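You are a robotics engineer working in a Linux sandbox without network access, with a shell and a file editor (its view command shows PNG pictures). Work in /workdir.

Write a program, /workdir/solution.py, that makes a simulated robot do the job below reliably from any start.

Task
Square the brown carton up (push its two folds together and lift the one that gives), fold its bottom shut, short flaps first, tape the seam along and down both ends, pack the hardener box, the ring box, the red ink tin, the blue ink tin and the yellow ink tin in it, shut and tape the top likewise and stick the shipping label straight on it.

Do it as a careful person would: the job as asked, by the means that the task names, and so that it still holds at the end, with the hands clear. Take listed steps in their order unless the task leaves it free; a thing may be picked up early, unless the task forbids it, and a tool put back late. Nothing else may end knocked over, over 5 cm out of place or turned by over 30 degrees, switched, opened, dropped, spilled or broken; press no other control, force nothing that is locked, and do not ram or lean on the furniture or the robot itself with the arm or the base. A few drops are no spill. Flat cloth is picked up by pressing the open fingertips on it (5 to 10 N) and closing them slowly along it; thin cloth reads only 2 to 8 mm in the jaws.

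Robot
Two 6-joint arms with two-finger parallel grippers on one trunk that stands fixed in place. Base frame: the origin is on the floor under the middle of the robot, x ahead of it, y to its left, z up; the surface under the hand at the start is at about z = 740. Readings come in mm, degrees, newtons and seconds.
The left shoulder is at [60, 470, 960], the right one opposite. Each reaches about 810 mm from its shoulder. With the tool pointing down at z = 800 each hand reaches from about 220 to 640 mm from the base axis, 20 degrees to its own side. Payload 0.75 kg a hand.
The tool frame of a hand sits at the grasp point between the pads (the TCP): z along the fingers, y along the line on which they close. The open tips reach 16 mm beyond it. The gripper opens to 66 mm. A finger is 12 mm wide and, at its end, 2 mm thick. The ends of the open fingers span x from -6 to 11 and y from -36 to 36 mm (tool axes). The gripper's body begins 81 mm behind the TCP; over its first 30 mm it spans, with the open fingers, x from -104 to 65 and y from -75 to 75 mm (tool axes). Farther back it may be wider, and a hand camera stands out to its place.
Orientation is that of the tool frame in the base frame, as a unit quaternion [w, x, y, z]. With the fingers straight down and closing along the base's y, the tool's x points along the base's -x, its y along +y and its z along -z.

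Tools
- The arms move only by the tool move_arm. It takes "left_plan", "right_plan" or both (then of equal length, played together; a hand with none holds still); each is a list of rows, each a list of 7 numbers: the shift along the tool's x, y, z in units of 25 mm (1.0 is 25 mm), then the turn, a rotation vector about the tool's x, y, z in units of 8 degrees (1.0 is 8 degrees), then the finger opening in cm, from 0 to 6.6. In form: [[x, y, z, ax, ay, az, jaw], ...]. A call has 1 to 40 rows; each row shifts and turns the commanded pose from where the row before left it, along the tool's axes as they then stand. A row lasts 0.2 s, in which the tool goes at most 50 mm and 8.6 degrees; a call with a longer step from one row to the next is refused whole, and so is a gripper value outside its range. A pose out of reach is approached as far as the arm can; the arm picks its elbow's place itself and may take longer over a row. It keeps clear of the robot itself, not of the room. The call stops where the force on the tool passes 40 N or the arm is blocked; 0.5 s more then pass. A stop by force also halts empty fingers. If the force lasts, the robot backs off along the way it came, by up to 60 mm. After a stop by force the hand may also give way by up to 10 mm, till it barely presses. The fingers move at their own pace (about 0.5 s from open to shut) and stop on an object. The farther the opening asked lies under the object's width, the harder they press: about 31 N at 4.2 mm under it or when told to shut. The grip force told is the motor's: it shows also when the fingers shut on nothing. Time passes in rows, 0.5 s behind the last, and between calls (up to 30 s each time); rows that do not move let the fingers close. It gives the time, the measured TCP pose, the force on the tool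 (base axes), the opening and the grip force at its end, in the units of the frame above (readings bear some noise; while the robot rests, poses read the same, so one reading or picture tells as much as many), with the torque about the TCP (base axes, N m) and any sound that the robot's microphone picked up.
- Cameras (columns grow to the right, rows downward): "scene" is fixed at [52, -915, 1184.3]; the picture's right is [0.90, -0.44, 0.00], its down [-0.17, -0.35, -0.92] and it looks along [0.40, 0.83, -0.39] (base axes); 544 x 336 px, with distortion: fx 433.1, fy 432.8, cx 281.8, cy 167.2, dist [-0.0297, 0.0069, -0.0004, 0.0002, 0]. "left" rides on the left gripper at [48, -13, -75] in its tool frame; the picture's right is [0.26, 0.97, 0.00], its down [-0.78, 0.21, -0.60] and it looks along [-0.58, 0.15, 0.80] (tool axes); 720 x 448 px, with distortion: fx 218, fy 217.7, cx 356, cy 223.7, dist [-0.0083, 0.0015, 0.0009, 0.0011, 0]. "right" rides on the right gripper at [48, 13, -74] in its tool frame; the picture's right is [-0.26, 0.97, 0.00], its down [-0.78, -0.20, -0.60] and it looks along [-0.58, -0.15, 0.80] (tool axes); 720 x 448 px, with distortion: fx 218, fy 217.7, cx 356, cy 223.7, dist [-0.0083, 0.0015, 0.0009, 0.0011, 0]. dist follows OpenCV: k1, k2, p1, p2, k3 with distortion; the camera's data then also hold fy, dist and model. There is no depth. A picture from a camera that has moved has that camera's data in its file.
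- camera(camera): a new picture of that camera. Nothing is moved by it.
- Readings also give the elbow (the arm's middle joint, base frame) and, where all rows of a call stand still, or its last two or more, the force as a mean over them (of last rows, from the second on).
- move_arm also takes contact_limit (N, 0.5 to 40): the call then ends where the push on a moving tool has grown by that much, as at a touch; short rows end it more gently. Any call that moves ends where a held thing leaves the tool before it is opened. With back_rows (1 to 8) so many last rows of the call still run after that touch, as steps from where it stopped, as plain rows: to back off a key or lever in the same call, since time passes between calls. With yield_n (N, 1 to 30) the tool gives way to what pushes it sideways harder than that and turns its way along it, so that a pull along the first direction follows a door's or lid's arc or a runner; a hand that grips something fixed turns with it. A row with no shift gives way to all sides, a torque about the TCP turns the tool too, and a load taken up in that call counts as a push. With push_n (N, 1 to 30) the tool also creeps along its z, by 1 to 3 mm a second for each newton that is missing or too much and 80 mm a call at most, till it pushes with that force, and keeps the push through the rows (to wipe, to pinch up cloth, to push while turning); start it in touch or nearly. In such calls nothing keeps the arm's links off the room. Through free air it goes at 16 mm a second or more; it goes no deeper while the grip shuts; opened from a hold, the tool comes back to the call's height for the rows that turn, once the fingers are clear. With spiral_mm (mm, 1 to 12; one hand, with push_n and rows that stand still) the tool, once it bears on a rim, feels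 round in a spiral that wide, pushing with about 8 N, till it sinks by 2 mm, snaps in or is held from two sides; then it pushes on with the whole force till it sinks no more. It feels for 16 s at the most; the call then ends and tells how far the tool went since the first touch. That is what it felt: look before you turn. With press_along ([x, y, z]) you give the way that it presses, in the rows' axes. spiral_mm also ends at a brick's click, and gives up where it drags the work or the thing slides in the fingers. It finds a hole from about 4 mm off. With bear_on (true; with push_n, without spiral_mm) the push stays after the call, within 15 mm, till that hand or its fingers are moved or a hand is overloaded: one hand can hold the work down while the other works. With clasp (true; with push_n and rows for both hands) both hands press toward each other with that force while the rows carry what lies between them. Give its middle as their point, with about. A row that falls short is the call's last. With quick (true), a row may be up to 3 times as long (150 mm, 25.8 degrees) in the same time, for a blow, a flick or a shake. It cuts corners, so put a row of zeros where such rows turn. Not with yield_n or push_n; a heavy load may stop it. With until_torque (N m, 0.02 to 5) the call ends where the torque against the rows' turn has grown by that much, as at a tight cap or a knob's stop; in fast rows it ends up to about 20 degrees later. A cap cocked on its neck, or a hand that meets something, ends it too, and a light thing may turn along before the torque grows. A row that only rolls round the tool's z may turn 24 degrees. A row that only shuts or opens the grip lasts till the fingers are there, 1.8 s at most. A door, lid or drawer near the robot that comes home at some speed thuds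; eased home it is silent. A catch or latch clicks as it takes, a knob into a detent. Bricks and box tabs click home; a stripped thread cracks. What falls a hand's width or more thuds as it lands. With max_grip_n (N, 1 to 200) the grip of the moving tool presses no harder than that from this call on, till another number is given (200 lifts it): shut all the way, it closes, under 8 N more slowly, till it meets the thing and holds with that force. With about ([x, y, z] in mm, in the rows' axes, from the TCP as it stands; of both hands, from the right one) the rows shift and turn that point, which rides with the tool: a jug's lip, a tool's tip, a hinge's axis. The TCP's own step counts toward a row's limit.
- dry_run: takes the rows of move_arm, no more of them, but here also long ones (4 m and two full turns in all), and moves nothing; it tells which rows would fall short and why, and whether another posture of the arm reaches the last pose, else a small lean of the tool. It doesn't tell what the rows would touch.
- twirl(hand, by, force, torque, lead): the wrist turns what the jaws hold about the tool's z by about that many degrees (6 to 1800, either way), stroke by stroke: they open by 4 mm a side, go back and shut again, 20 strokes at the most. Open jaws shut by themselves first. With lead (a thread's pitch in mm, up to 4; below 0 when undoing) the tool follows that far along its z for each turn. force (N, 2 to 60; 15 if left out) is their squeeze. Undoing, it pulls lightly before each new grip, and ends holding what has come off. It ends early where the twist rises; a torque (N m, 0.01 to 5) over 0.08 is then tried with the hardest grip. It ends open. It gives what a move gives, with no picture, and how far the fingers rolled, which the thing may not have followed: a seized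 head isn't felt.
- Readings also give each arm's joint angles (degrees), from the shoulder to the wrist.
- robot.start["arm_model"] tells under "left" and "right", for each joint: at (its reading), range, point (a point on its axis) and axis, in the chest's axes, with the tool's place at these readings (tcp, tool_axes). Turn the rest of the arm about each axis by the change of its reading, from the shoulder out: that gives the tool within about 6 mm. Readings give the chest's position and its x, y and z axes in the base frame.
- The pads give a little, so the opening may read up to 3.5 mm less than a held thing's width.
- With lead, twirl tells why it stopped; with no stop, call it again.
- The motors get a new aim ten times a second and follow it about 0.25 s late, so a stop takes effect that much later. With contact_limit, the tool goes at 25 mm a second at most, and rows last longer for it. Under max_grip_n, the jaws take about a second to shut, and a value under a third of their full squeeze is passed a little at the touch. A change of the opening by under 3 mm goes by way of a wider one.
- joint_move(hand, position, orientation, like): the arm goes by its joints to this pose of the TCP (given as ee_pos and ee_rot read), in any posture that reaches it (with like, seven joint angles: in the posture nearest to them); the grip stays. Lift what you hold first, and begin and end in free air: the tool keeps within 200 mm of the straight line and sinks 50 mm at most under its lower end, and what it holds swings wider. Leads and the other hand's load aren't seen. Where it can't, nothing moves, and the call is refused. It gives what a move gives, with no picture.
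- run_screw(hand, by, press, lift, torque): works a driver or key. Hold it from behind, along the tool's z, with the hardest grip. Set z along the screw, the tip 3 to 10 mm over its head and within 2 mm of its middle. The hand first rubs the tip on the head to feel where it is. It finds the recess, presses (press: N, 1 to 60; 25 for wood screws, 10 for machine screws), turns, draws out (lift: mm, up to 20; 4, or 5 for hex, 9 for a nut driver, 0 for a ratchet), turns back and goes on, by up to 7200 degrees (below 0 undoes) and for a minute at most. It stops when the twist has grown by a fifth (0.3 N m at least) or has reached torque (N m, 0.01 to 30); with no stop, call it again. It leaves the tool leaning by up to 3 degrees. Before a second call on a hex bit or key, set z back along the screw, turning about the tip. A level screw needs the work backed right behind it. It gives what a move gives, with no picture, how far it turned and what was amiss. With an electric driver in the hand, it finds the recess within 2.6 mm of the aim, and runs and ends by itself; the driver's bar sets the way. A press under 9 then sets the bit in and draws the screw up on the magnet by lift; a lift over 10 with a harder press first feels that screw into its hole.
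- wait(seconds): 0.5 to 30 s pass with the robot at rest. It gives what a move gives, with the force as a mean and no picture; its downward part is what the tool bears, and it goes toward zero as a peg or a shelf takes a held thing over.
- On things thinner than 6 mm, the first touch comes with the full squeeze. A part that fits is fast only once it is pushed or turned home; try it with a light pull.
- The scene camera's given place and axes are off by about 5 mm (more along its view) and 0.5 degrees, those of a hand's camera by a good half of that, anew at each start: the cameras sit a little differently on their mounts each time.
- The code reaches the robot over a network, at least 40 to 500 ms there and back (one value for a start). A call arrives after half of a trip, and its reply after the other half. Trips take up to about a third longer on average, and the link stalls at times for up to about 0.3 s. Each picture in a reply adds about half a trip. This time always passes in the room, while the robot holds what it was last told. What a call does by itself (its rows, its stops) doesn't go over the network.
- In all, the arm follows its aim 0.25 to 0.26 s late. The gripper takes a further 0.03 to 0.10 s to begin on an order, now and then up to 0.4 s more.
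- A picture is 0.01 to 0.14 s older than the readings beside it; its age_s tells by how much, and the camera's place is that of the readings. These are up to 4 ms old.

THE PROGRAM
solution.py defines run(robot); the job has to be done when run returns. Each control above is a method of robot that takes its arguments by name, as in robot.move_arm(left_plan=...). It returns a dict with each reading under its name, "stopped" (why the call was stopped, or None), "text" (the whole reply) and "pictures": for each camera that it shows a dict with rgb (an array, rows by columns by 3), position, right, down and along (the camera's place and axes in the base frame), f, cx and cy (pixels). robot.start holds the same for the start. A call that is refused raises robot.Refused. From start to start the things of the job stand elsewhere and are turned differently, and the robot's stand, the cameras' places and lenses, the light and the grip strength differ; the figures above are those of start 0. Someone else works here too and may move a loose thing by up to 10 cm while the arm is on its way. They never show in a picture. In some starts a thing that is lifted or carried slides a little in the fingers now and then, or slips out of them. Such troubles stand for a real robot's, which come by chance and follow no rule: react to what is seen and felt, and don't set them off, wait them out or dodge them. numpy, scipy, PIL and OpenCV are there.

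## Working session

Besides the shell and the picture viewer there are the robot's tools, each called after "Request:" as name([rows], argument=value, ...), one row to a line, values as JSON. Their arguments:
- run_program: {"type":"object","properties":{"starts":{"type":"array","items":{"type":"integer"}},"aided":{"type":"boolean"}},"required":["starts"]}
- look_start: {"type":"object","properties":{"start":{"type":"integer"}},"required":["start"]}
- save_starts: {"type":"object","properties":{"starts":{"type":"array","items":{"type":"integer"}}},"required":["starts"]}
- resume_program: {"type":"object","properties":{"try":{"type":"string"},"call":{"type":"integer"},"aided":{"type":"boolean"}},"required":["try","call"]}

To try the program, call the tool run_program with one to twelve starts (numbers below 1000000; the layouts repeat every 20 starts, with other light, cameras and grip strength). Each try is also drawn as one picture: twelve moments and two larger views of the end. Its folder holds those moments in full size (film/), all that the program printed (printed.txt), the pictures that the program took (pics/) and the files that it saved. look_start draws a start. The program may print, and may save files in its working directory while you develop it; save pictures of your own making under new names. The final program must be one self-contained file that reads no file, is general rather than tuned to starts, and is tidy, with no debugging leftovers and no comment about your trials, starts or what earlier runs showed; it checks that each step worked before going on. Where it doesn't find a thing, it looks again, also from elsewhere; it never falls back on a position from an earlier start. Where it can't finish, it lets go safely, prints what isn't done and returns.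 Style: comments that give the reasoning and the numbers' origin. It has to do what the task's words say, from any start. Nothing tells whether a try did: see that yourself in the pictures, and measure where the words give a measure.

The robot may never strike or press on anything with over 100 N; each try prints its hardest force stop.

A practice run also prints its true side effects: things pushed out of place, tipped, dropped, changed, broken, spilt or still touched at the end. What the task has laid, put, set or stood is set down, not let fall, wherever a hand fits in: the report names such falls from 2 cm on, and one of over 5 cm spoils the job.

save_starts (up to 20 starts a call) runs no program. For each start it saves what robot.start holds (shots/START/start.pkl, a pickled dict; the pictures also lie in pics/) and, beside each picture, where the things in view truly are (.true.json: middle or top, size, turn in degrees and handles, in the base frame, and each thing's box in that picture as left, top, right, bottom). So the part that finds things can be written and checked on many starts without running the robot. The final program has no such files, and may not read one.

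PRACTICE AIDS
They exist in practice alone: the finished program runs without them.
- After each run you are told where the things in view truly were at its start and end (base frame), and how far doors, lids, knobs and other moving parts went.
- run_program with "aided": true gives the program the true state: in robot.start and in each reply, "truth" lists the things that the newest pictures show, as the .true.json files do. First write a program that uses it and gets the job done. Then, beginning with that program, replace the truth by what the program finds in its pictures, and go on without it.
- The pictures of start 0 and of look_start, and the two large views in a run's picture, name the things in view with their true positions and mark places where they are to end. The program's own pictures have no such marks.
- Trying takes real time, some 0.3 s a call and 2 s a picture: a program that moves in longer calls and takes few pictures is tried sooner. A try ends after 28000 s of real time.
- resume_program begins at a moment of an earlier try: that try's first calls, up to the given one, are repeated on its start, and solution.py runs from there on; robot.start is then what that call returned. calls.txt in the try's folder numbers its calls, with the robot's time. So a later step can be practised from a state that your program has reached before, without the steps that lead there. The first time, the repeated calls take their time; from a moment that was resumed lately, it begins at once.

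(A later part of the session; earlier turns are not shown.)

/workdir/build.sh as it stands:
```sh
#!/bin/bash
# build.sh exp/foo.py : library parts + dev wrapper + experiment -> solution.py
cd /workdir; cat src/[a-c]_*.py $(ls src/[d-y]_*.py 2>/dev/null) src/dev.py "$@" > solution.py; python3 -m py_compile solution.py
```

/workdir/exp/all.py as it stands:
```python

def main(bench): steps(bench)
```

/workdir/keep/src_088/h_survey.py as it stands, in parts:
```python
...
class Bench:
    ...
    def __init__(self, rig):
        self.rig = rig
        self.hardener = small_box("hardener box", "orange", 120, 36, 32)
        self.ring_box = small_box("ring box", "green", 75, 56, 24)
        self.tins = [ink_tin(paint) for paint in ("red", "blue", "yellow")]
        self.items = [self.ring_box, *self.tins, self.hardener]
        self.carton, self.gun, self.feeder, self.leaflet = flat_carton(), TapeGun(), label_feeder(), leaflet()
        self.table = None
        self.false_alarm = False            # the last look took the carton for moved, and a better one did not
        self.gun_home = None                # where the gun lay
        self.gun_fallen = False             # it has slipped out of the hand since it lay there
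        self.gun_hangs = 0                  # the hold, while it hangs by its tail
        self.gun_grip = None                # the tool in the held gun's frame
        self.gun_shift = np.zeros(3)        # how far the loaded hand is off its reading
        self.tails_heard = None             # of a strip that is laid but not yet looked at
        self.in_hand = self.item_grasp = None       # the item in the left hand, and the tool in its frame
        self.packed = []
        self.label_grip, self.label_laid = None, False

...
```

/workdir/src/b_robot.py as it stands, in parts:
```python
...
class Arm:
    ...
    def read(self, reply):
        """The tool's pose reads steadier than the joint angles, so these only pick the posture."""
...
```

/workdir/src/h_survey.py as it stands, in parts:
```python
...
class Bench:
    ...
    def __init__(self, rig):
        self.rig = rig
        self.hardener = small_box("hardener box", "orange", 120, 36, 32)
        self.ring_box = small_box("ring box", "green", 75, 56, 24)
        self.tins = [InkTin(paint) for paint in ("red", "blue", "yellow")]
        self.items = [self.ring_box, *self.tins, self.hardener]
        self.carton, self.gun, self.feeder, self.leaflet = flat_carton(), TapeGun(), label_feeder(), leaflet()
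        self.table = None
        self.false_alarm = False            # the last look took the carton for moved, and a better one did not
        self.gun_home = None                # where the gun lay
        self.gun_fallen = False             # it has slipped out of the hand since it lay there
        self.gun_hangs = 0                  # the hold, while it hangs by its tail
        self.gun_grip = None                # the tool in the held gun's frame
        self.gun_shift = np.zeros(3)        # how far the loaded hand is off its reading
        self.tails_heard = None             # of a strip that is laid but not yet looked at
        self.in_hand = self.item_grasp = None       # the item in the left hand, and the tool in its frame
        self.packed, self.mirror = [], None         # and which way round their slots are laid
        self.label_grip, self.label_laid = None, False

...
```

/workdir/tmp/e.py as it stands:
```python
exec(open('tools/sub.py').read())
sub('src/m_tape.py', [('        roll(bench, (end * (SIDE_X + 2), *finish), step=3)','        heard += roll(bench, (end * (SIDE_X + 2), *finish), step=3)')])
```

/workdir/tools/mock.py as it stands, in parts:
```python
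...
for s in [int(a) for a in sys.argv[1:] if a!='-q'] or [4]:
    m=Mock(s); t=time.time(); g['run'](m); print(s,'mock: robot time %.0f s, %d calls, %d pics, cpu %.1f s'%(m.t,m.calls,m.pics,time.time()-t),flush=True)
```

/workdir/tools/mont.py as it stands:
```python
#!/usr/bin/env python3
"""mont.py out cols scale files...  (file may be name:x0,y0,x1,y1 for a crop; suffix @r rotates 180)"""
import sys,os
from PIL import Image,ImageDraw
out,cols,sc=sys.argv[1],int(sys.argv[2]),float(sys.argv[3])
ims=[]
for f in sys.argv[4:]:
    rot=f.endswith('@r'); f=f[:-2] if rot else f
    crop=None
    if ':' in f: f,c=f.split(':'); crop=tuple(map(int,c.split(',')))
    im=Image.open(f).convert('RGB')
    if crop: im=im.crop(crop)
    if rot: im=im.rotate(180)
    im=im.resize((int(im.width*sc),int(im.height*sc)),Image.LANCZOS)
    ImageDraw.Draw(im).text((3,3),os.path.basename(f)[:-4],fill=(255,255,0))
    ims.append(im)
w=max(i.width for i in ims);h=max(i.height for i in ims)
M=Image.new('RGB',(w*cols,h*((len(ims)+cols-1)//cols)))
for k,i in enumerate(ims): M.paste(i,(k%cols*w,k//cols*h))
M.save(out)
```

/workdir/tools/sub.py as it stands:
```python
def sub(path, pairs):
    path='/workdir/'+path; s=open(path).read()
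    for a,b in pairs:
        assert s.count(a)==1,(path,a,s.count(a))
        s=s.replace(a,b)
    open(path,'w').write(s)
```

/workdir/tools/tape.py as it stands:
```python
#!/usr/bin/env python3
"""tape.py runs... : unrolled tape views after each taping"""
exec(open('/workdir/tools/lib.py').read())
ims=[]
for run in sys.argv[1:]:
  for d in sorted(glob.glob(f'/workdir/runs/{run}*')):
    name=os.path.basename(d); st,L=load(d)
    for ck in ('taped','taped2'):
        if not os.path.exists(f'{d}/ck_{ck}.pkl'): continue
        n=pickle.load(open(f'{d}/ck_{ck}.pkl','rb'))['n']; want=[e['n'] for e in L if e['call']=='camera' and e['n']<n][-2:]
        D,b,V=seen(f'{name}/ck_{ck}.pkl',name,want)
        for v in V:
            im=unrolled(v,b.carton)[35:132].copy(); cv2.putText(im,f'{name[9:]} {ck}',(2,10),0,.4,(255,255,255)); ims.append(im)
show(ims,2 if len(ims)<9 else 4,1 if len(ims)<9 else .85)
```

```bash
cd /workdir && python3 - <<'E'
exec(open('tools/sub.py').read())
sub('src/h_survey.py',[("self.packed, self.mirror = [], None         # and which way round their slots are laid","self.packed = []")])
E
awk -F'[][ ]' '$2>=150 && $2<=243' runs/097_start87/dev.txt | grep -v " look " | cut -c1-150; cat src/k_turn.py
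```

```text
[150 254s] over: L err[-0.8  0.5  1.8] F[ 1. -2. -2.] w64 R err[ 6.2 -5.4  1.3] F[-3. -6.  7.] w66
[155 262s]  . carton 0.90 [ 328. -147.  -84.   90.]
[155 262s] squared: L err[-4.   4.7 -0.9] F[ 1. -0. -2.] w64 R err[-2.4 -6.  -2.1] F[3. 0. 1.] w66
[155 262s] CHECKPOINT square wall=348
[155 262s]  . tape the carton 24.49 [355. -90. -28.]
[155 262s]  . stand the carton on end 12.28
[165 282s]  . carton still 0.53 [-0.7  2.9 -1.2]
[169 289s] clasp: L err[-0.4  1.1 -0.9] F[-2. 11.  4.] w0 R err[3.1 0.1 1.2] F[ 3. -9. -5.] w66
[170 295s] over: L err[-0.4 -2.4  4.2] F[-0.  2.  3.] w0 R err[-5.   5.  -5.3] F[-2. -4. -0.] w66
[171 299s]  . place [320. -75. -72.]
[180 314s]  . carton 0.25 [323. -91. -76.  -1.  -0.  -0.  -4.  -4.]
[180 314s]  . carton 0.21 [370. -80. -72.  -4.   0.  -0.  -0.  -0.]
[180 314s]  . carton 0.29 [325. -93. -75.  -6.  50.  -3.  -2.  -6.]
[180 314s]  . carton 0.31 [320. -94. -75.  -5.  43.   5.  -6.  -2.]
[184 324s]  . carton 0.16 [318. -89. -70. -10.  -0.   0.  -2.   3.]
[184 324s]  . carton 0.18 [337. -90. -76.  -3.  -2.  -0.  -3.  -4.]
[184 324s]  . carton 0.17 [318. -89. -70. -10.  -0.   0.  -2.   3.]
[184 324s]  . carton 0.13 [334. -80. -70. -14.  51.   3.   2. -10.]
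[184 324s]  . carton 0.13 [333. -82. -68. -16.  41.   4.   4.  -8.]
[184 324s]  . carton 0.17 [341. -81. -69. -20.  62.  -0.   6. -13.]
[188 342s]  . carton 0.89 [335. -87. -76.  90.   1.]
[188 342s]  . stand the carton on end 17.88
[198 363s]  . carton still 0.49 [ 0.5  1.7 -0.2]
[200 368s] clasp: L err[ 1.1  0.  -1.1] F[-4. 14.  4.] w0 R err[ 0.2 -1.7  0.3] F[ 3. -9. -2.] w66
[201 374s] over: L err[ 1.3 -1.7  1.5] F[-4.  8.  4.] w0 R err[-3.6  1.2 -4.3] F[-2. -8.  0.] w66
[202 377s]  . place [320. -75. -72.]
[211 393s]  . carton 0.26 [321. -83. -75.  -1.  -0.  -0.  -4.  -3.]
[211 393s]  . carton 0.16 [338. -78. -76.   1.  -0.  -1.   1.   1.]
[211 393s]  . carton 0.25 [328. -83. -75.  -5.  50.  -1.   1.  -9.]
[211 393s]  . carton 0.27 [326. -83. -75.  -5.  43.   1.  -1.  -7.]
[215 404s]  . carton 0.18 [317. -81. -70.  -9.  -0.  -0.  -2.   3.]
[215 404s]  . carton 0.19 [334. -79. -75.   1.  -0.  -0.  -3.  -4.]
[215 404s]  . carton 0.09 [323. -67. -70.  -4.   0.  -0.  -3.  -2.]
[215 404s]  . carton 0.18 [338. -75. -69. -19.  55.   4.   5. -12.]
[215 404s]  . carton 0.16 [336. -77. -68. -19.  38.   5.   4. -10.]
[215 404s]  . carton 0.16 [339. -75. -69. -18.  47.   1.   5. -12.]
[219 424s]  . carton 0.91 [336. -78. -74.  90.   1.]
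[219 424s]  . stand the carton on end 17.52
[229 446s]  . carton still 0.68 [-0.1  0.9  0.8]
[232 451s] clasp: L err[ 0.4 -0.9 -0.1] F[-4. 10.  4.] w0 R err[ 1.3 -2.3  0.4] F[ 3. -9. -4.] w66
[233 457s] over: L err[-4.3 -1.2 -1.1] F[-6. 11.  2.] w0 R err[-2.3 -2.1 -4.7] F[-2. -9. -0.] w66
[234 461s]  . place [320. -75. -72.]
[243 477s]  . carton 0.87 [316. -76. -73.   0.   0.  -0.  -1.  -0.]
[243 477s] seen: L err[-2.6  1.4  0.9] F[-0.  0. -3.] w66 R err[ 0.8 -1.6  0.7] F[-0. -1. -3.] w66
[243 477s] CHECKPOINT stood wall=614
[243 477s]  . tape the carton 24.49 [355. -90. -28.]
[243 477s]  . fold the short flaps 20.25


# ----------------------------------------------------------------------------------------------
# Turning the carton: it is too wide for the jaws, so both hands clasp it by opposite walls.
# ----------------------------------------------------------------------------------------------

CLASP = 8.0     # N; the empty carton weighs about 1
LIFT = 22.0     # the arms hang up to 10 mm low when stretched
# Of four fingertips only two might bear, and the carton would swing about them. Three all bear.
CLASP_JAWS = {"left": 0.0, "right": OPEN}


def on_wall(carton, k, roll, lean):
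    """The fingertips on the middle of a wall. They hold up to a lean of 35 degrees."""
    corner = HEEL if lean > 0 else TOE
    tool = touching((PAD - corner)[0] * Z, axes(-X * cos(lean) - Z * sin(lean), -Z), corner)
    return carton.wall(k) @ Pose(R=rot_x(roll)) @ tool


def tilt_of(carton, axis):
    """Its place, and by how much it is turned from upright about one of its own level axes."""
    yaw = wrap(atan2(*(carton.pose.R @ axis)[1::-1]) - atan2(*axis[1::-1]))
    return vec(*carton.pose.p[:2], yaw), rotvec(rot_z(-yaw) @ carton.pose.R) @ axis


def turning(carton, start, tilt, axis, place):
    """The carton at even stages of a turn about one of its axes that ends upright at a place.
    On the way it swerves from the robot's stand."""
    stages = []
    for part in np.linspace(0, 1, max(round(abs(tilt) / 15), 4) + 1):
        stage = carton.at(*(start + part * (place - start)), rot(axis, (1 - part) * tilt), LIFT)
        while 0 < part < 1 and gap_of_blocks(stage.blocks, [STAND_BLOCK]) < 20:
            stage.pose = stage.pose.moved(4 * X)
        stages.append(stage)
    return stages


def clasp_options(bench, arm, k, stages, rolls, leans):
    """Room, roll, first and last lean, and joint angles for one hand to take a wall through stages."""
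    blocks, options = bench.blocks(bench.carton), []
    stages = stages[::len(stages) // 6 + 1]
    for roll, (first, last) in product(rolls, leans):
        poses = [on_wall(stage, k, roll, lean) for stage, lean in zip(stages, np.linspace(first, last, len(stages)))]
        before, after = (poses[i].moved(25 * stages[i].wall(k).R[:, 0] - LIFT * Z) for i in (0, -1))
        room, q = ease(arm, [before, *poses, after], blocks, CLASP_JAWS[arm.side])
        options.append((min(room, 20) - abs(roll) / 30 - (abs(first) + abs(last)) / 20, roll, first, last, q))
    return options


def turn_plan(bench, stages, walls, rolls, leans):
    """The room for a turn, the stages, and each hand's wall and way to clasp it."""
    gap = gap_of_blocks([part for stage in [*stages[1:], stages[-1].at(*stages[-1].place)] for part in stage.blocks],
                        [STAND_BLOCK, *bench.blocks(bench.carton)])
    if gap < 0:
        return gap - 50, stages, None
    clasps = {side: (k, *roomiest(clasp_options(bench, bench.rig.arms[side], k, stages, rolls, leans)))
              for side, k in walls.items()}
    return min(gap, *(clasp[1] for clasp in clasps.values())), stages, clasps


def sight_turned(bench, axis):
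    """If the carton has slipped in the clasp, it lies tipped about the same axis."""
    carton = bench.carton

    def tipped(numbers):
        return carton.but(shear=numbers[4]).at(*numbers[:3], rot(axis, numbers[3]))

    try:
        bench.sight_standing()
    except Trouble:
        tilts = (90, 60) if axis is X else (90, -90, 180)
        bench.sight_carton(tipped, [[*carton.place, tilt, 0] for tilt in tilts], [30, 30, 8, 6, 5])


def turn_over(bench, axis, stages, clasps):
    """Gives whether the carton then stands upright."""
    rig, ways, outward, start = bench.rig, {}, {}, {}
    for side, (k, _, roll, first, last, q) in clasps.items():
        way = [Press(on_wall(stage, k, roll, lean), -CLASP * stage.wall(k).R[:, 0])
               for stage, lean in zip(stages, np.linspace(first, last, len(stages)))]
        ways[side] = [Press(way[0].moved(-LIFT * Z), way[0].force), *way, Press(way[-1].moved(-LIFT * Z), way[-1].force)]
        outward[side] = stages[-1].wall(k).R[:, 0]
        start[side] = q - rig.arms[side].error(q)
        rig.grip(rig.arms[side], CLASP_JAWS[side])
    travel(rig, bench.blocks(), **start)
    if not bench.carton_stayed():
        return False
    rig.move(step=10, **{side: way[0].moved(-1.5 * way[0].force) for side, way in ways.items()})
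    rig.settle(rig.left, rig.right)
    rig.move(step=5, **{side: [way[0].moved(0), way[0]] for side, way in ways.items()})
    tell("clasp")
    rig.move(step=15, turn=4, **{side: way[1:-1] for side, way in ways.items()})
    tell("over")
    rig.move(step=4, **{side: [way[-1], way[-1].moved(0), way[-1].moved(25 * outward[side])] for side, way in ways.items()})
    bench.carton = stages[-1].at(*stages[-1].place)
    note("place", (bench.carton.place,))
    sight_turned(bench, axis)
    return abs(tilt_of(bench.carton, axis)[1]) < 1


def move_carton(bench, place):
    """Carry the standing carton to a place."""
    for _ in range(3):
        stages = turning(bench.carton, bench.carton.place, 0, Y, place)
        plans = [turn_plan(bench, stages, walls, range(-60, 61, 15), [(20, 20), (33, 33)]) for walls in (FLANK_OF, END_OF)]
        if turn_over(bench, Y, *best(plans, "move the carton", -3)):
            return


def stand_on_end(bench):
    """Roll the squared carton on to its top flaps, so that its bottom is up."""
    carton, options = bench.carton.but(shear=0.0), []
    next_place = taping_place(bench, carton)
    for place in product((320, 350, 380, 405), (-95, -75, -50), (-72, -62)):
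        standing = carton.at(*place)
        room = min(footing(bench, standing), pinch_plan(bench, [standing, carton.at(*next_place)])[0])
        options.append((room - np.linalg.norm(place - vec(350, -70, -66)) / 15, place))
    for _ in range(4):
        plans = []
        for room, place in sorted(options, reverse=True)[:8]:
            plan = turn_plan(bench, turning(carton, *tilt_of(bench.carton, X), X, place), END_OF,
                             range(-75, 76, 15), [(lean, lean) for lean in (18, 25, 31)])
            plans.append((min(room, plan[0]) + room / 10, *plan[1:]))
        if turn_over(bench, X, *best(plans, "stand the carton on end", -3)):
            return
    raise Trouble("the carton could not be stood on end")
```

```bash
cd /workdir && for d in runs/08[289]_start* runs/09[07]_start*; do a=$(grep -c "stand the carton on end" $d/dev.txt); b=$(awk '/CHECKPOINT square/,/CHECKPOINT stood/' $d/dev.txt | grep -c " clasp:"); c=$(awk '/CHECKPOINT taped /,/CHECKPOINT upright/' $d/dev.txt | grep -c " clasp:"); [ $b -gt 1 -o $c -gt 1 ] && echo $d $a $b $c; done; grep -A3 "clasp:" runs/097_start80/dev.txt | cut -c1-130; python3 tools/mont.py tmp/m.png 3 0.6 runs/097_start87/c16[345]_*.png runs/097_start87/c17[89]_*.png runs/097_start87/c180_*.png runs/097_start87/c19[678]_*.png
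```

```text
runs/097_start87 3 3 1
[173 286s] clasp: L err[0.4 0.4 1.1] F[-3. 12.  3.] w1 R err[-0.3  1.2  1.8] F[ 2. -7. -4.] w66
[174 292s] over: L err[-1.4 -1.3 -0.9] F[-1.  5.  1.] w1 R err[-1.4 -1.6 -5.1] F[-2. -7.  1.] w66
[175 296s]  . place [350. -75. -72.]
[175 296s]  . look 18.92 [ 60. -16. 106.   2.  50.  -3.]
--
[578 1012s] clasp: L err[ 1.9  0.6 -0.1] F[-0. 12.  2.] w0 R err[ 1.5 -1.3  1.6] F[ -7. -10.   4.] w66
[580 1025s] over: L err[-1.2 -2.2 -0.8] F[-4.  9.  1.] w0 R err[-1.8 -2.1 -2.6] F[-4. -9.  2.] w66
[581 1029s]  . place [340.   5. -10.]
[581 1029s]  . look 17.56 [ 56. -17. 130.   4.  27.  -6.]
```

View /workdir/tmp/m.png

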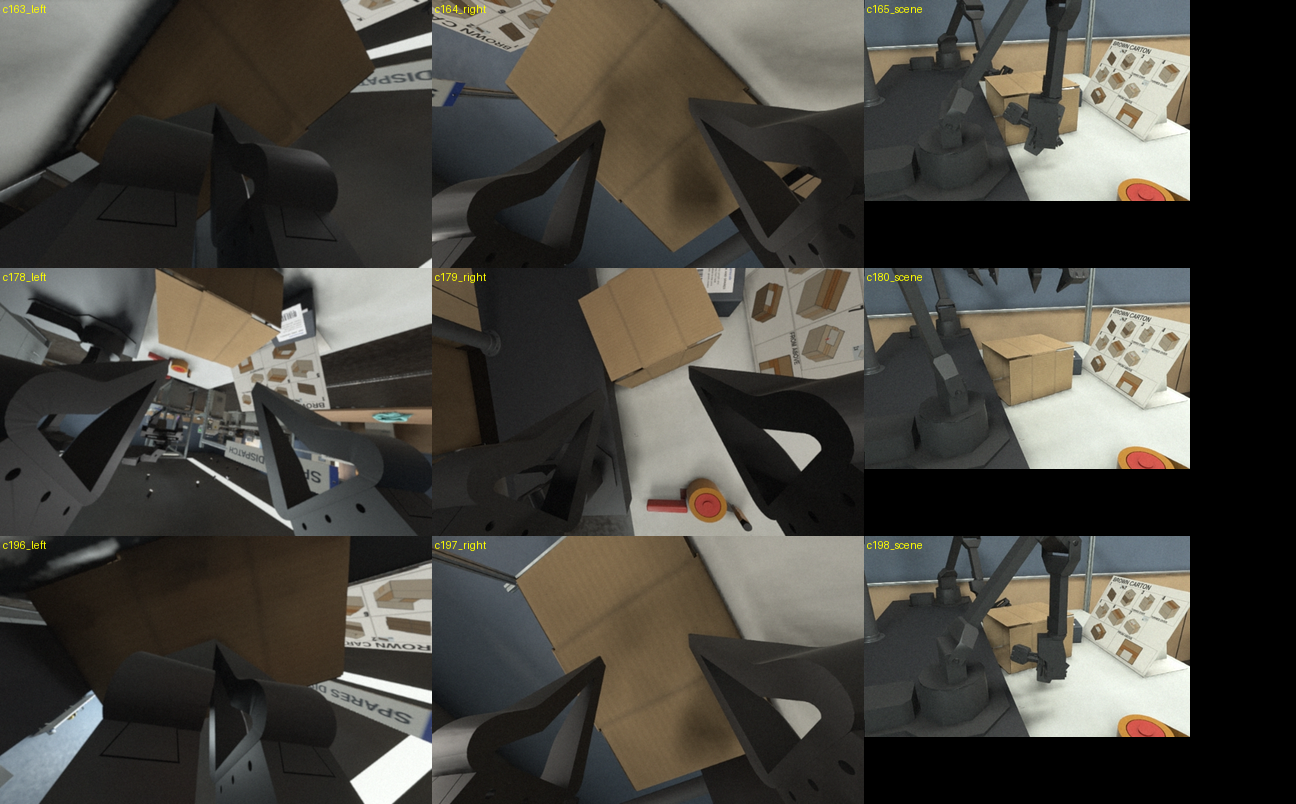

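```bash
cd /workdir && cat src/m_tape.py; grep -H "tape shown\|tape seen\|tails" runs/09[07]_start*/dev.txt | cut -c6-140 | head -70
```

```text
# ----------------------------------------------------------------------------------------------
# Taping. The right hand runs the gun up the +x end wall, along the seam and down the other end.
# ----------------------------------------------------------------------------------------------

FIRST_TAIL, LAST_TAIL = 54.0, 64.0          # how far under the top the roller starts and ends
# The handle's elevation at the first end, on top and at the other end, where the blade would meet
# the wall from 46 degrees on.
STEEP, UPRIGHT, TRAILING = 87.0, 78.0, 34.0
PRIED = 1.1     # degrees that the gun turns in the jaws for each newton that it pushes on a wall
SIDE_X, TOP_Z = HALF_LENGTH + ROLLER_RADIUS, HALF_HEIGHT + ROLLER_RADIUS


def gun_at(carton, x, z, elevation):
    """The gun with its roller's middle over the seam, its handle raised on the leading side."""
    return carton.pose @ touching(vec(x, 0, z), axes(-Y, X * cos(elevation) - Z * sin(elevation)), ROLLER)


def hand_at(carton, grip, x, z, elevation, push=0):
    push = push + np.zeros(3)
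    return Press(gun_at(carton, x, z, elevation) @ grip.turned(rot_z(PRIED * push[0])), carton.pose.R @ push)


def across_seam(carton, height):
    """The open fingers, one on each long flap, near the end that is taped last."""
    return carton.pose @ touching(vec(-70, 0, HALF_HEIGHT + height), attitude(33, 180, 180), TOE)


def beside_seam(carton, height):
    return carton.pose @ touching(vec(-20, 60, HALF_HEIGHT + height), attitude(33, 90, 270), HEEL)


def taping_room(bench, carton, grip):
    rig, blocks, low = bench.rig, bench.blocks(bench.carton, bench.gun), HALF_HEIGHT - LAST_TAIL
    stroke = [(SIDE_X + 35, low, STEEP), (SIDE_X, HALF_HEIGHT - 12, STEEP - 4, -6 * X), (SIDE_X + 5, TOP_Z + 15, STEEP - 4),
              (0, TOP_Z, UPRIGHT), (-100, TOP_Z, 70), (-SIDE_X - 8, TOP_Z, TRAILING), (-SIDE_X, low, TRAILING, 6 * X),
              (-SIDE_X - 25, low, 80)]
    room, q = ease(rig.right, [hand_at(carton, grip, *spot) for spot in stroke], blocks, 22, gun_balls(grip))
    return min(room, ease(rig.left, [across_seam(carton, 70), across_seam(carton, 0), beside_seam(carton, 30)], blocks)[0]), q


def taping_place(bench, carton):
    """Once its bottom is shut, the carton is also to be labelled there."""
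    options = []
    for place in product(range(325, 410, 15), range(-120, -55, 15), (-22, -28, -34, -40)):
        carton = carton.at(*place)
        room = min(footing(bench, carton), pinch_plan(bench, [carton])[0] + 5,
                   *(taping_room(bench, carton, grip)[0] for grip in GUN_SWUNG[::2]))
        options.append((room - np.linalg.norm(place - vec(365, -85, -26)) / 15, vec(*place)))
    if carton.lower[0]:
        options = [(min(room, label_plan(bench, carton.but(upper=[90] * 4).at(*place))[0]) + room / 20, place)
                   for room, place in options if room > -5]
    return best(options, "tape the carton", -5)[0]


def hold_down(rig, pose, heights):
    """The left hand comes down on pose(height), harder and harder."""
    rig.work(left=[Press(pose(height), -push * Z) for height, push in heights])


def roll(bench, *spots, step=6):
    """Take the roller through spots: x, z, elevation and push, in the carton's frame. Gives what
    was heard on the way."""
    rig, carton = bench.rig, bench.carton.but(pose=bench.carton.pose.moved(-bench.gun_shift))
    rig.heard = ""
    stopped = rig.move(right=[hand_at(carton, bench.gun_grip, *spot) for spot in spots], step=step, turn=min(step / 2, 3))
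    tell(str(np.round(spots[-1][:3])))
    if not holds_gun(rig.right):
        raise Slipped(bench.gun)
    if stopped:
        raise Trouble(f"the tape gun was stopped ({stopped})")
    return rig.heard


def tape_aside(view, points, across):
    """How far the middle of the 48 mm wide tape lies to the side of some points; 0 if it is not seen."""
    aside = np.arange(-55, 56.0)
    tape = sample(view.paint("tape"), view.project(points + aside[:, None, None] * across)).mean(1)
    width = aside[tape > max(tape.max() / 2, 0.08)]
    note("tape aside", (float(tape.max()), len(width), width.mean() if len(width) else 0))
    return across * (width.mean() if 38 < len(width) < 58 else 0)


def sight_roller(bench):
    """The roller must keep within 15 mm of the seam's line. Beyond the last edge, the left camera
    has both close by: the tape that lies on the seam, and the tape on the roller."""
    rig, carton, across = bench.rig, bench.carton, bench.carton.pose.R[:, 1]
    view, gun = rig.look("left"), (rig.right.pose @ bench.gun_grip.inv()).moved(bench.gun_shift)
    laid = carton.pose @ np.array([(x - HALF_LENGTH, 0, HALF_HEIGHT) for x in range(6, 26, 4)])
    bench.carton = carton.but(pose=carton.pose.moved(tape_aside(view, laid, across)))
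    bench.gun_shift = bench.gun_shift + tape_aside(view, gun @ drum(0, 0, ROLLER_RADIUS, ROLLER[2:]), across)


def along_wall(bench, end, *spots):
    """Roll between two depths under the top, at their elevations. Till two stretches of tape are
    heard in a row it is tried again: harder, farther down and to either side. Gives whether they
    were, and joined to the rest."""
    heard, shift = "", bench.gun_shift
    for push, deeper, aside in ((6, 1, 0), (7.5, 1.15, 0), (8.5, 1.2, -12), (8.5, 1.2, 12)):
        bench.gun_shift = shift + aside * bench.carton.pose.R[:, 1]
        start, finish = ((HALF_HEIGHT - deeper * depth, elevation) for depth, elevation in spots)
        roll(bench, (end * (SIDE_X + 7), *start))
        bench.rig.settle(bench.rig.right)
        heard += roll(bench, (end * SIDE_X, *start, -end * push * X), step=3)
        heard += roll(bench, (end * SIDE_X, *finish, -end * push * X), step=3)
        heard += roll(bench, (end * (SIDE_X + 2), *finish), step=3)
        if re.search(r"rip\W*rip", heard):
            return not heard.startswith("snap")
    return False


def tape_seam(bench):
    """The tape sticks only where the roller presses it with over 3 N, and is then heard ripping
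    off the roll. The roller would catch on the flaps' cut ends, so it goes round both edges in the
    air, which draws the tape tight over them. Notes whether tape was heard on both end walls."""
    rig, carton, left, right = bench.rig, bench.carton, bench.rig.left, bench.rig.right
    low, inner = HALF_HEIGHT - LAST_TAIL, HALF_LENGTH - 12
    left.jaw, bench.gun_shift = OPEN, np.zeros(3)
    q = taping_room(bench, carton, bench.gun_grip)[1]
    travel(rig, bench.blocks(bench.gun), left=across_seam(carton, 85), right=q - right.error(q))
    if not bench.carton_stayed():
        return
    rig.move(left=across_seam(carton, 68), step=9)
    rig.settle(left, within=1, tries=3)
    hold_down(rig, lambda height: across_seam(carton, height), ((50, 0), (35, 2), (18, 7), (0, 15)))
    sight_gun(bench, ("scene", "left"))
    if gun_slid(bench)[2] > 14:
        raise Trouble("the tape gun has slid to the fingertips")
    first = along_wall(bench, 1, (FIRST_TAIL, STEEP), (13, STEEP - 4))
    roll(bench, (SIDE_X + 2, TOP_Z + 10, STEEP - 4), (inner, TOP_Z + 10, UPRIGHT))
    sight_gun(bench, ("scene", "left"))
    roll(bench, (inner, TOP_Z + 6, UPRIGHT))
    rig.settle(right)
    roll(bench, (inner, TOP_Z, UPRIGHT, -10 * Z), (15, TOP_Z, UPRIGHT, -10 * Z))
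    # The roller and the tape now keep the flaps shut, while the left hand makes way.
    rig.move(left=[across_seam(carton, 0), across_seam(carton, 25), beside_seam(carton, 25)], step=15)
    hold_down(rig, lambda height: beside_seam(carton, height), ((10, 0), (0, 15)))
    sight_gun(bench)
    roll(bench, (-inner - 6, TOP_Z, 66, -10 * Z))
    roll(bench, (-inner - 6, TOP_Z + 6, 66), (-SIDE_X - 8, TOP_Z + 2, TRAILING))
    sight_gun(bench, ("scene",))
    sight_roller(bench)
    last = along_wall(bench, -1, (20, TRAILING), (LAST_TAIL, TRAILING))
    # Tipped up and drawn away, the gun parts the tape.
    roll(bench, (-SIDE_X - 30, low, 65), (-SIDE_X - 70, HALF_HEIGHT, 80), (-SIDE_X - 60, TOP_Z + 55, 80), step=10)
    rig.move(left=[beside_seam(carton, 0), beside_seam(carton, 60)], step=15)
    bench.carton, bench.tails_heard = carton.but(upper=[90] * 4), first and last
    # It leaves over the clear table; by the joints alone it would swing high and wide.
    weight = right.goal @ right.load_point
    rig.move(right=right.goal.moved(0.6 * (bench.gun_home @ GUN_WEIGHT - weight) * (1, 1, 0)), step=22)


def tape_share(carton, view, face, stretch):
    """On how much of a stretch along a face's x the view shows tape: some colour differs from
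    the card's to both sides by 10 %. None if the view does not show the face."""
    along, across = np.meshgrid(np.arange(*stretch, 4.0), np.arange(-40, 41, 4.0))
    points = carton.pose @ face @ np.stack([along, across, 0 * along], -1)
    pixels, off = view.project(points), np.abs(across[:, 0])
    facing = unit(view.pose.p - points.mean((0, 1))) @ (carton.pose @ face).R[:, 2]
    if facing < 0.3 or (view.inside(pixels) * sample(view.free, pixels)).mean() < 0.9:
        return None
    colours = np.log(sample(np.float32(view.rgb), pixels) + 2)
    contrast = np.abs(np.median(colours[off < 13], axis=0) - np.median(colours[off > 31], axis=0)).max(1)
    note("tape", (view.camera, facing, contrast[::1 + len(contrast) // 14] * 100))
    return np.mean(contrast > 0.1)


def tape_shown(bench):
    """Whether the long flaps stay shut with tape along their seam, and whether no end wall is seen
    without tape on its upper 45 mm. The seam is judged in the best view, since tape may glare."""
    rig, views = bench.rig, bench.views_round(bench.carton.pose.p)
    carton, ends, others = bench.sight_standing((1, 1, 15, 15), views), {}, None
    seam = max(tape_share(carton, view, Pose(HALF_HEIGHT * Z), (-100, 101)) or 0 for view in views)
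    if min(carton.upper[2:]) < 70 or seam < 0.85:
        return False, False
    for side, k in END_OF.items():
        # Only between the fingers can a camera look so nearly level with the tool pointing down.
        arm, wall = rig.arms[side], carton.wall(k)
        ends[side] = bench.viewpoint(arm, wall @ (25 * Z), wall.yaw, 55, 230, others, unit(-15 * Z - arm.eye.p))
        others = balls_of(arm, ends[side])
    travel(rig, bench.blocks(), **ends)
    tails = [tape_share(carton, rig.look(side), Pose(R=rot_z(180 * k)) @ Pose((HALF_LENGTH, 0, HALF_HEIGHT), rot_y(90)), (9, 46))
             for side, k in END_OF.items()]
    return True, all(share is None or share > 0.75 for share in tails)
```

```bash
cd /workdir && awk -F'[][ ]' '$2>=583 && $2<=670' runs/097_start87/dev.txt | grep -E "heard|tape |gun in hand|carton" | cut -c1-150; echo; awk -F'[][ ]' '$2>=516 && $2<=600' runs/090_start76/dev.txt | grep -E "heard|tape |gun in hand|carton" | cut -c1-150; python3 tools/tape.py 097
```

```text
[583 1103s]  . carton 0.91 [369. -86. -29.   2.  91.  90.  46.  45.]
[587 1115s]  . tape gun 0.76 [0.1 0.1 0. ]
[595 1127s]  . gun in hand 0.95 [-205.5   33.6   19.7] 51.99 [135.8  35.8 154.1] [-4.8 -1.6  2.1]
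[600 1141s]  . carton still 0.91 [-0.2  0.4  0.3]
[611 1152s]  . gun in hand 0.70 [-207.2   32.7   20.1] 53.77 [131.   31.4 161.1] [-2.9  0.1  0.8]
[615 1159s] heard rip, snap, rip
[616 1163s] heard snap, rip, rip, rip
[621 1168s]  . gun in hand 0.86 [-209.3   33.4   18.7] 55.78 [127.9  29.7 166.9] [-2.9  0.3  1.7]
[625 1177s] heard rip, rip, rip
[626 1182s] heard rip
[629 1185s]  . gun in hand 0.87 [-208.2   34.3   18.5] 55.53 [128.1  26.2 166.1] [-2.9  0.3  1.7]
[630 1192s] heard rip, rip, rip, rip
[633 1198s]  . gun in hand 0.70 [-211.2   33.3   19.4] 57.01 [124.4  30.8 171.5] [-4.2 -0.2  2.5]
[634 1198s]  . tape aside 1.00 48 -0.50
[634 1198s]  . tape aside 0.46 50 -4.50
[638 1205s] heard rip
[639 1209s] heard rip, snap, rip
[641 1217s] heard snap
[648 1239s]  . gun in hand 0.83 [-209.9   33.5   18.2] 56.54 [126.6  37.6 167. ] [-6.3 -4.2  2.5]
[655 1250s]  . tape gun 0.73 [ 0.6 -6.   0. ]
[660 1257s]  . carton 0.91 [369. -87. -28.   2.  90.  90.  88.  90.]
[660 1257s]  . tape left 0.60 [64. 66. 65. 65. 66. 68. 61. 59. 50. 46. 38. 29. 18.]
[660 1257s]  . tape right 0.80 [85. 82. 82. 82. 80. 79. 80. 77. 73. 75. 75. 76. 69.]
[660 1257s]  . tape scene 0.33 [61. 65. 60. 61. 66. 64. 60. 59. 62. 68. 62. 64. 61.]
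[662 1261s]  . tape left 0.81 [20. 26. 16.  9.  8.  8.  4.  9. 15. 21.]
[663 1261s]  . tape right 0.67 [33. 39. 37. 38. 39. 34. 36. 35. 34. 34.]
[666 1266s]  . tape gun 0.74 [0.  0.1 0. ]

[516 878s]  . carton 0.94 [ 370. -102.  -28.    1.   94.   93.   46.   45.]
[519 882s]  . tape gun 0.83 [-1.  -1.4  0. ]
[529 893s]  . gun in hand 0.92 [-206.8   32.8   18.1] 49.92 [143.4  32.1 149.7] [-4.  -3.1  5.5]
[534 906s]  . carton still 0.88 [-0.3 -0.   0.1]
[544 914s]  . gun in hand 0.78 [-208.4   32.5   18.7] 51.51 [139.7  30.  155.6] [-3.4 -3.   2.7]
[548 919s] heard rip, snap, rip
[549 923s] heard snap, rip, rip
[554 928s]  . gun in hand 0.83 [-213.1   32.2   19. ] 53.17 [137.5  30.2 163.6] [-4.4 -5.8  3.6]
[557 934s] heard rip, rip, rip
[558 940s] heard rip
[561 942s]  . gun in hand 0.72 [-210.    34.9   19.3] 49.69 [145.9  30.4 152.6] [-4.4 -5.8  3.6]
[562 948s] heard rip, rip, rip, rip
[565 955s]  . gun in hand 0.55 [-211.4   33.1   18.2] 51.01 [143.3  29.6 156.6] [-3.2 -3.1  4.7]
[566 955s]  . tape aside 1.00 47 0.00
[566 955s]  . tape aside 0.53 44 -2.50
[570 960s] heard rip
[571 964s] heard rip, snap, rip
[573 971s] heard snap
[580 991s]  . gun in hand 0.76 [-216.2   31.9   18.1] 55.89 [132.2  30.8 171.8] [-4.4 -5.3  4.7]
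[587 1000s]  . tape gun 0.83 [ 8.7 -6.4  0. ]
[592 1007s]  . carton 0.93 [ 371. -102.  -28.    1.   90.   90.   86.   88.]
[592 1007s]  . tape left 0.59 [69. 70. 67. 69. 65. 64. 64. 58. 49. 42. 33. 25. 15.]
[592 1007s]  . tape right 0.80 [82. 80. 80. 77. 77. 78. 73. 71. 68. 71. 66. 67. 64.]
[592 1007s]  . tape scene 0.94 [12. 15. 18. 29. 37. 42. 49. 55. 59. 62. 63. 64. 64.]
[594 1011s]  . tape left 0.80 [10. 13.  9.  8. 15. 21. 21. 23. 21. 25.]
[595 1011s]  . tape right 0.72 [53. 53. 52. 51. 53. 49. 41. 44. 45. 41.]
[598 1015s]  . tape gun 0.83 [-0.8 -0.7  0. ]
```

View /workdir/tmp/m.png

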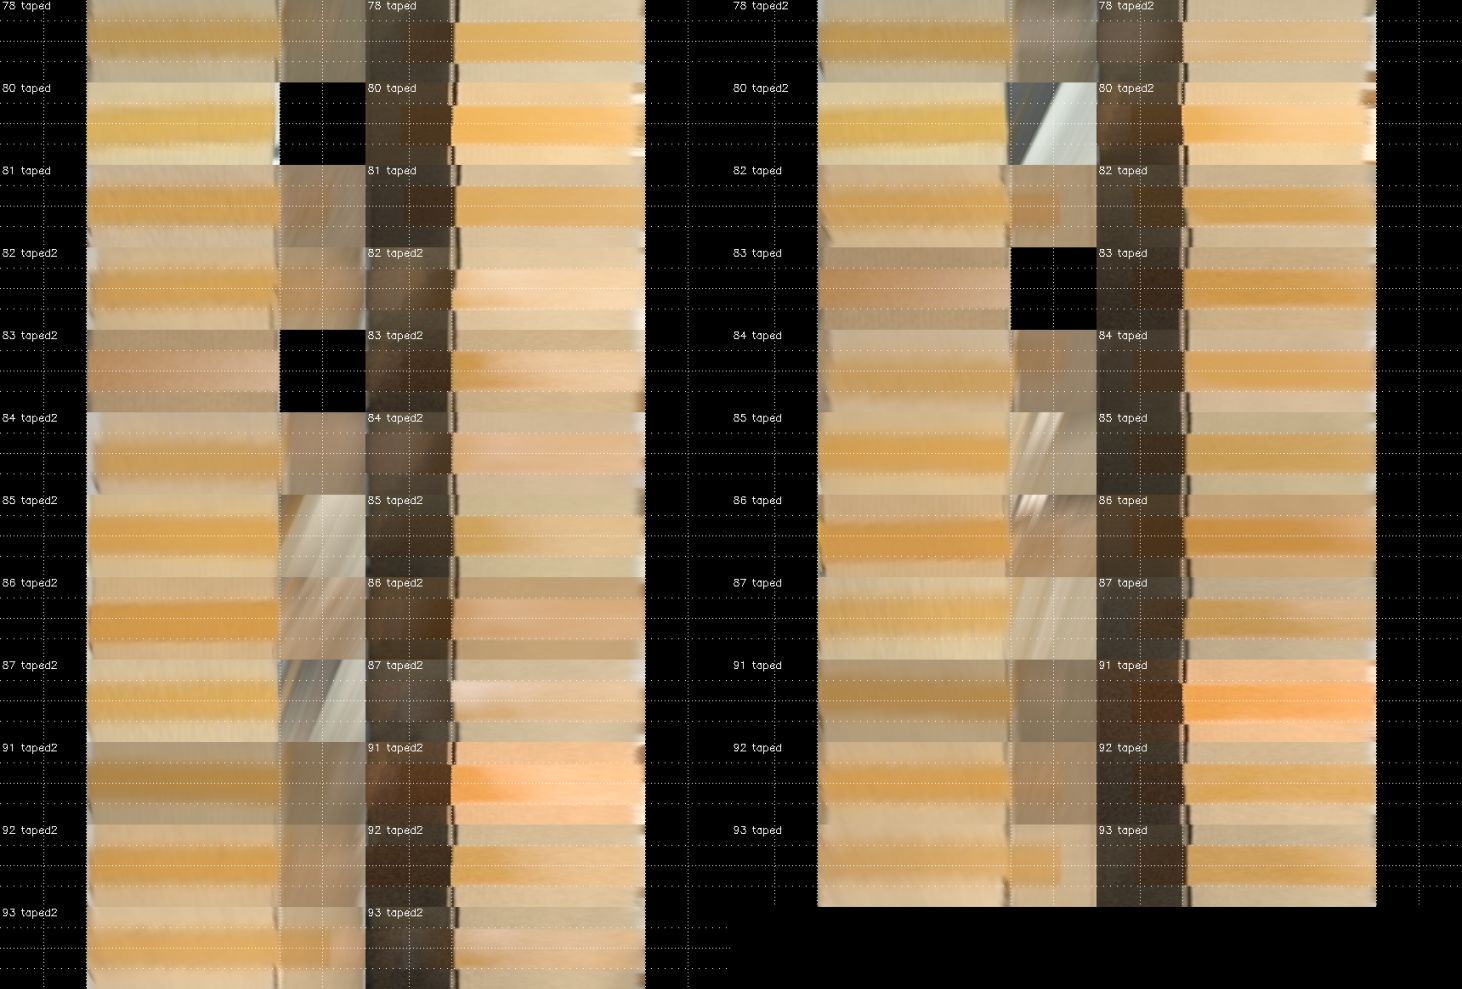

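```bash
cd /workdir && python3 - <<'E'
exec(open('tools/sub.py').read())
sub('src/m_tape.py',[("share is None or share > 0.75 for share in tails)","share is None or share > 0.45 for share in tails)       # glare may hide half of a tail")])
E
./build.sh exp/all.py && timeout 570 python3 tools/mock.py -q 1 5 8 11 > tmp/a.txt 2>&1 & cd /workdir; sleep 2; timeout 560 python3 tools/mock.py -q 12 10 16 19 > tmp/b.txt 2>&1; wait; cat tmp/a.txt tmp/b.txt | sed 's/mock: robot time//; s/^    low: //' | awk '{printf "%s%s", $0, (/cpu/ ? "\n" : "; ")}' | cut -c1-420
```

```text
way in 5.3; done; 1  816 s, 329 calls, 154 pics, cpu 63.4 s
way in 5.5; take the label 5.8; done; 5  834 s, 343 calls, 157 pics, cpu 66.1 s
take ring box 1.8; slide the carton along 0.0; way in 5.7; done; 8  853 s, 355 calls, 160 pics, cpu 64.0 s
slide the carton along 5.5; way in 5.6; done; 11  832 s, 341 calls, 157 pics, cpu 62.3 s
turn the carton upright 5.4; way in 5.6; done; 12  816 s, 331 calls, 154 pics, cpu 63.2 s
take ring box -8.0; square the carton up 3.8; turn the carton upright 3.4; way in 5.7; done; 10  793 s, 324 calls, 151 pics, cpu 68.8 s
take ring box 0.3; square the carton up 3.2; turn the carton upright 0.6; way in 5.2; way in 5.6; done; 16  807 s, 334 calls, 154 pics, cpu 66.9 s
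way in 5.7; done; 19  789 s, 324 calls, 154 pics, cpu 64.0 s
```

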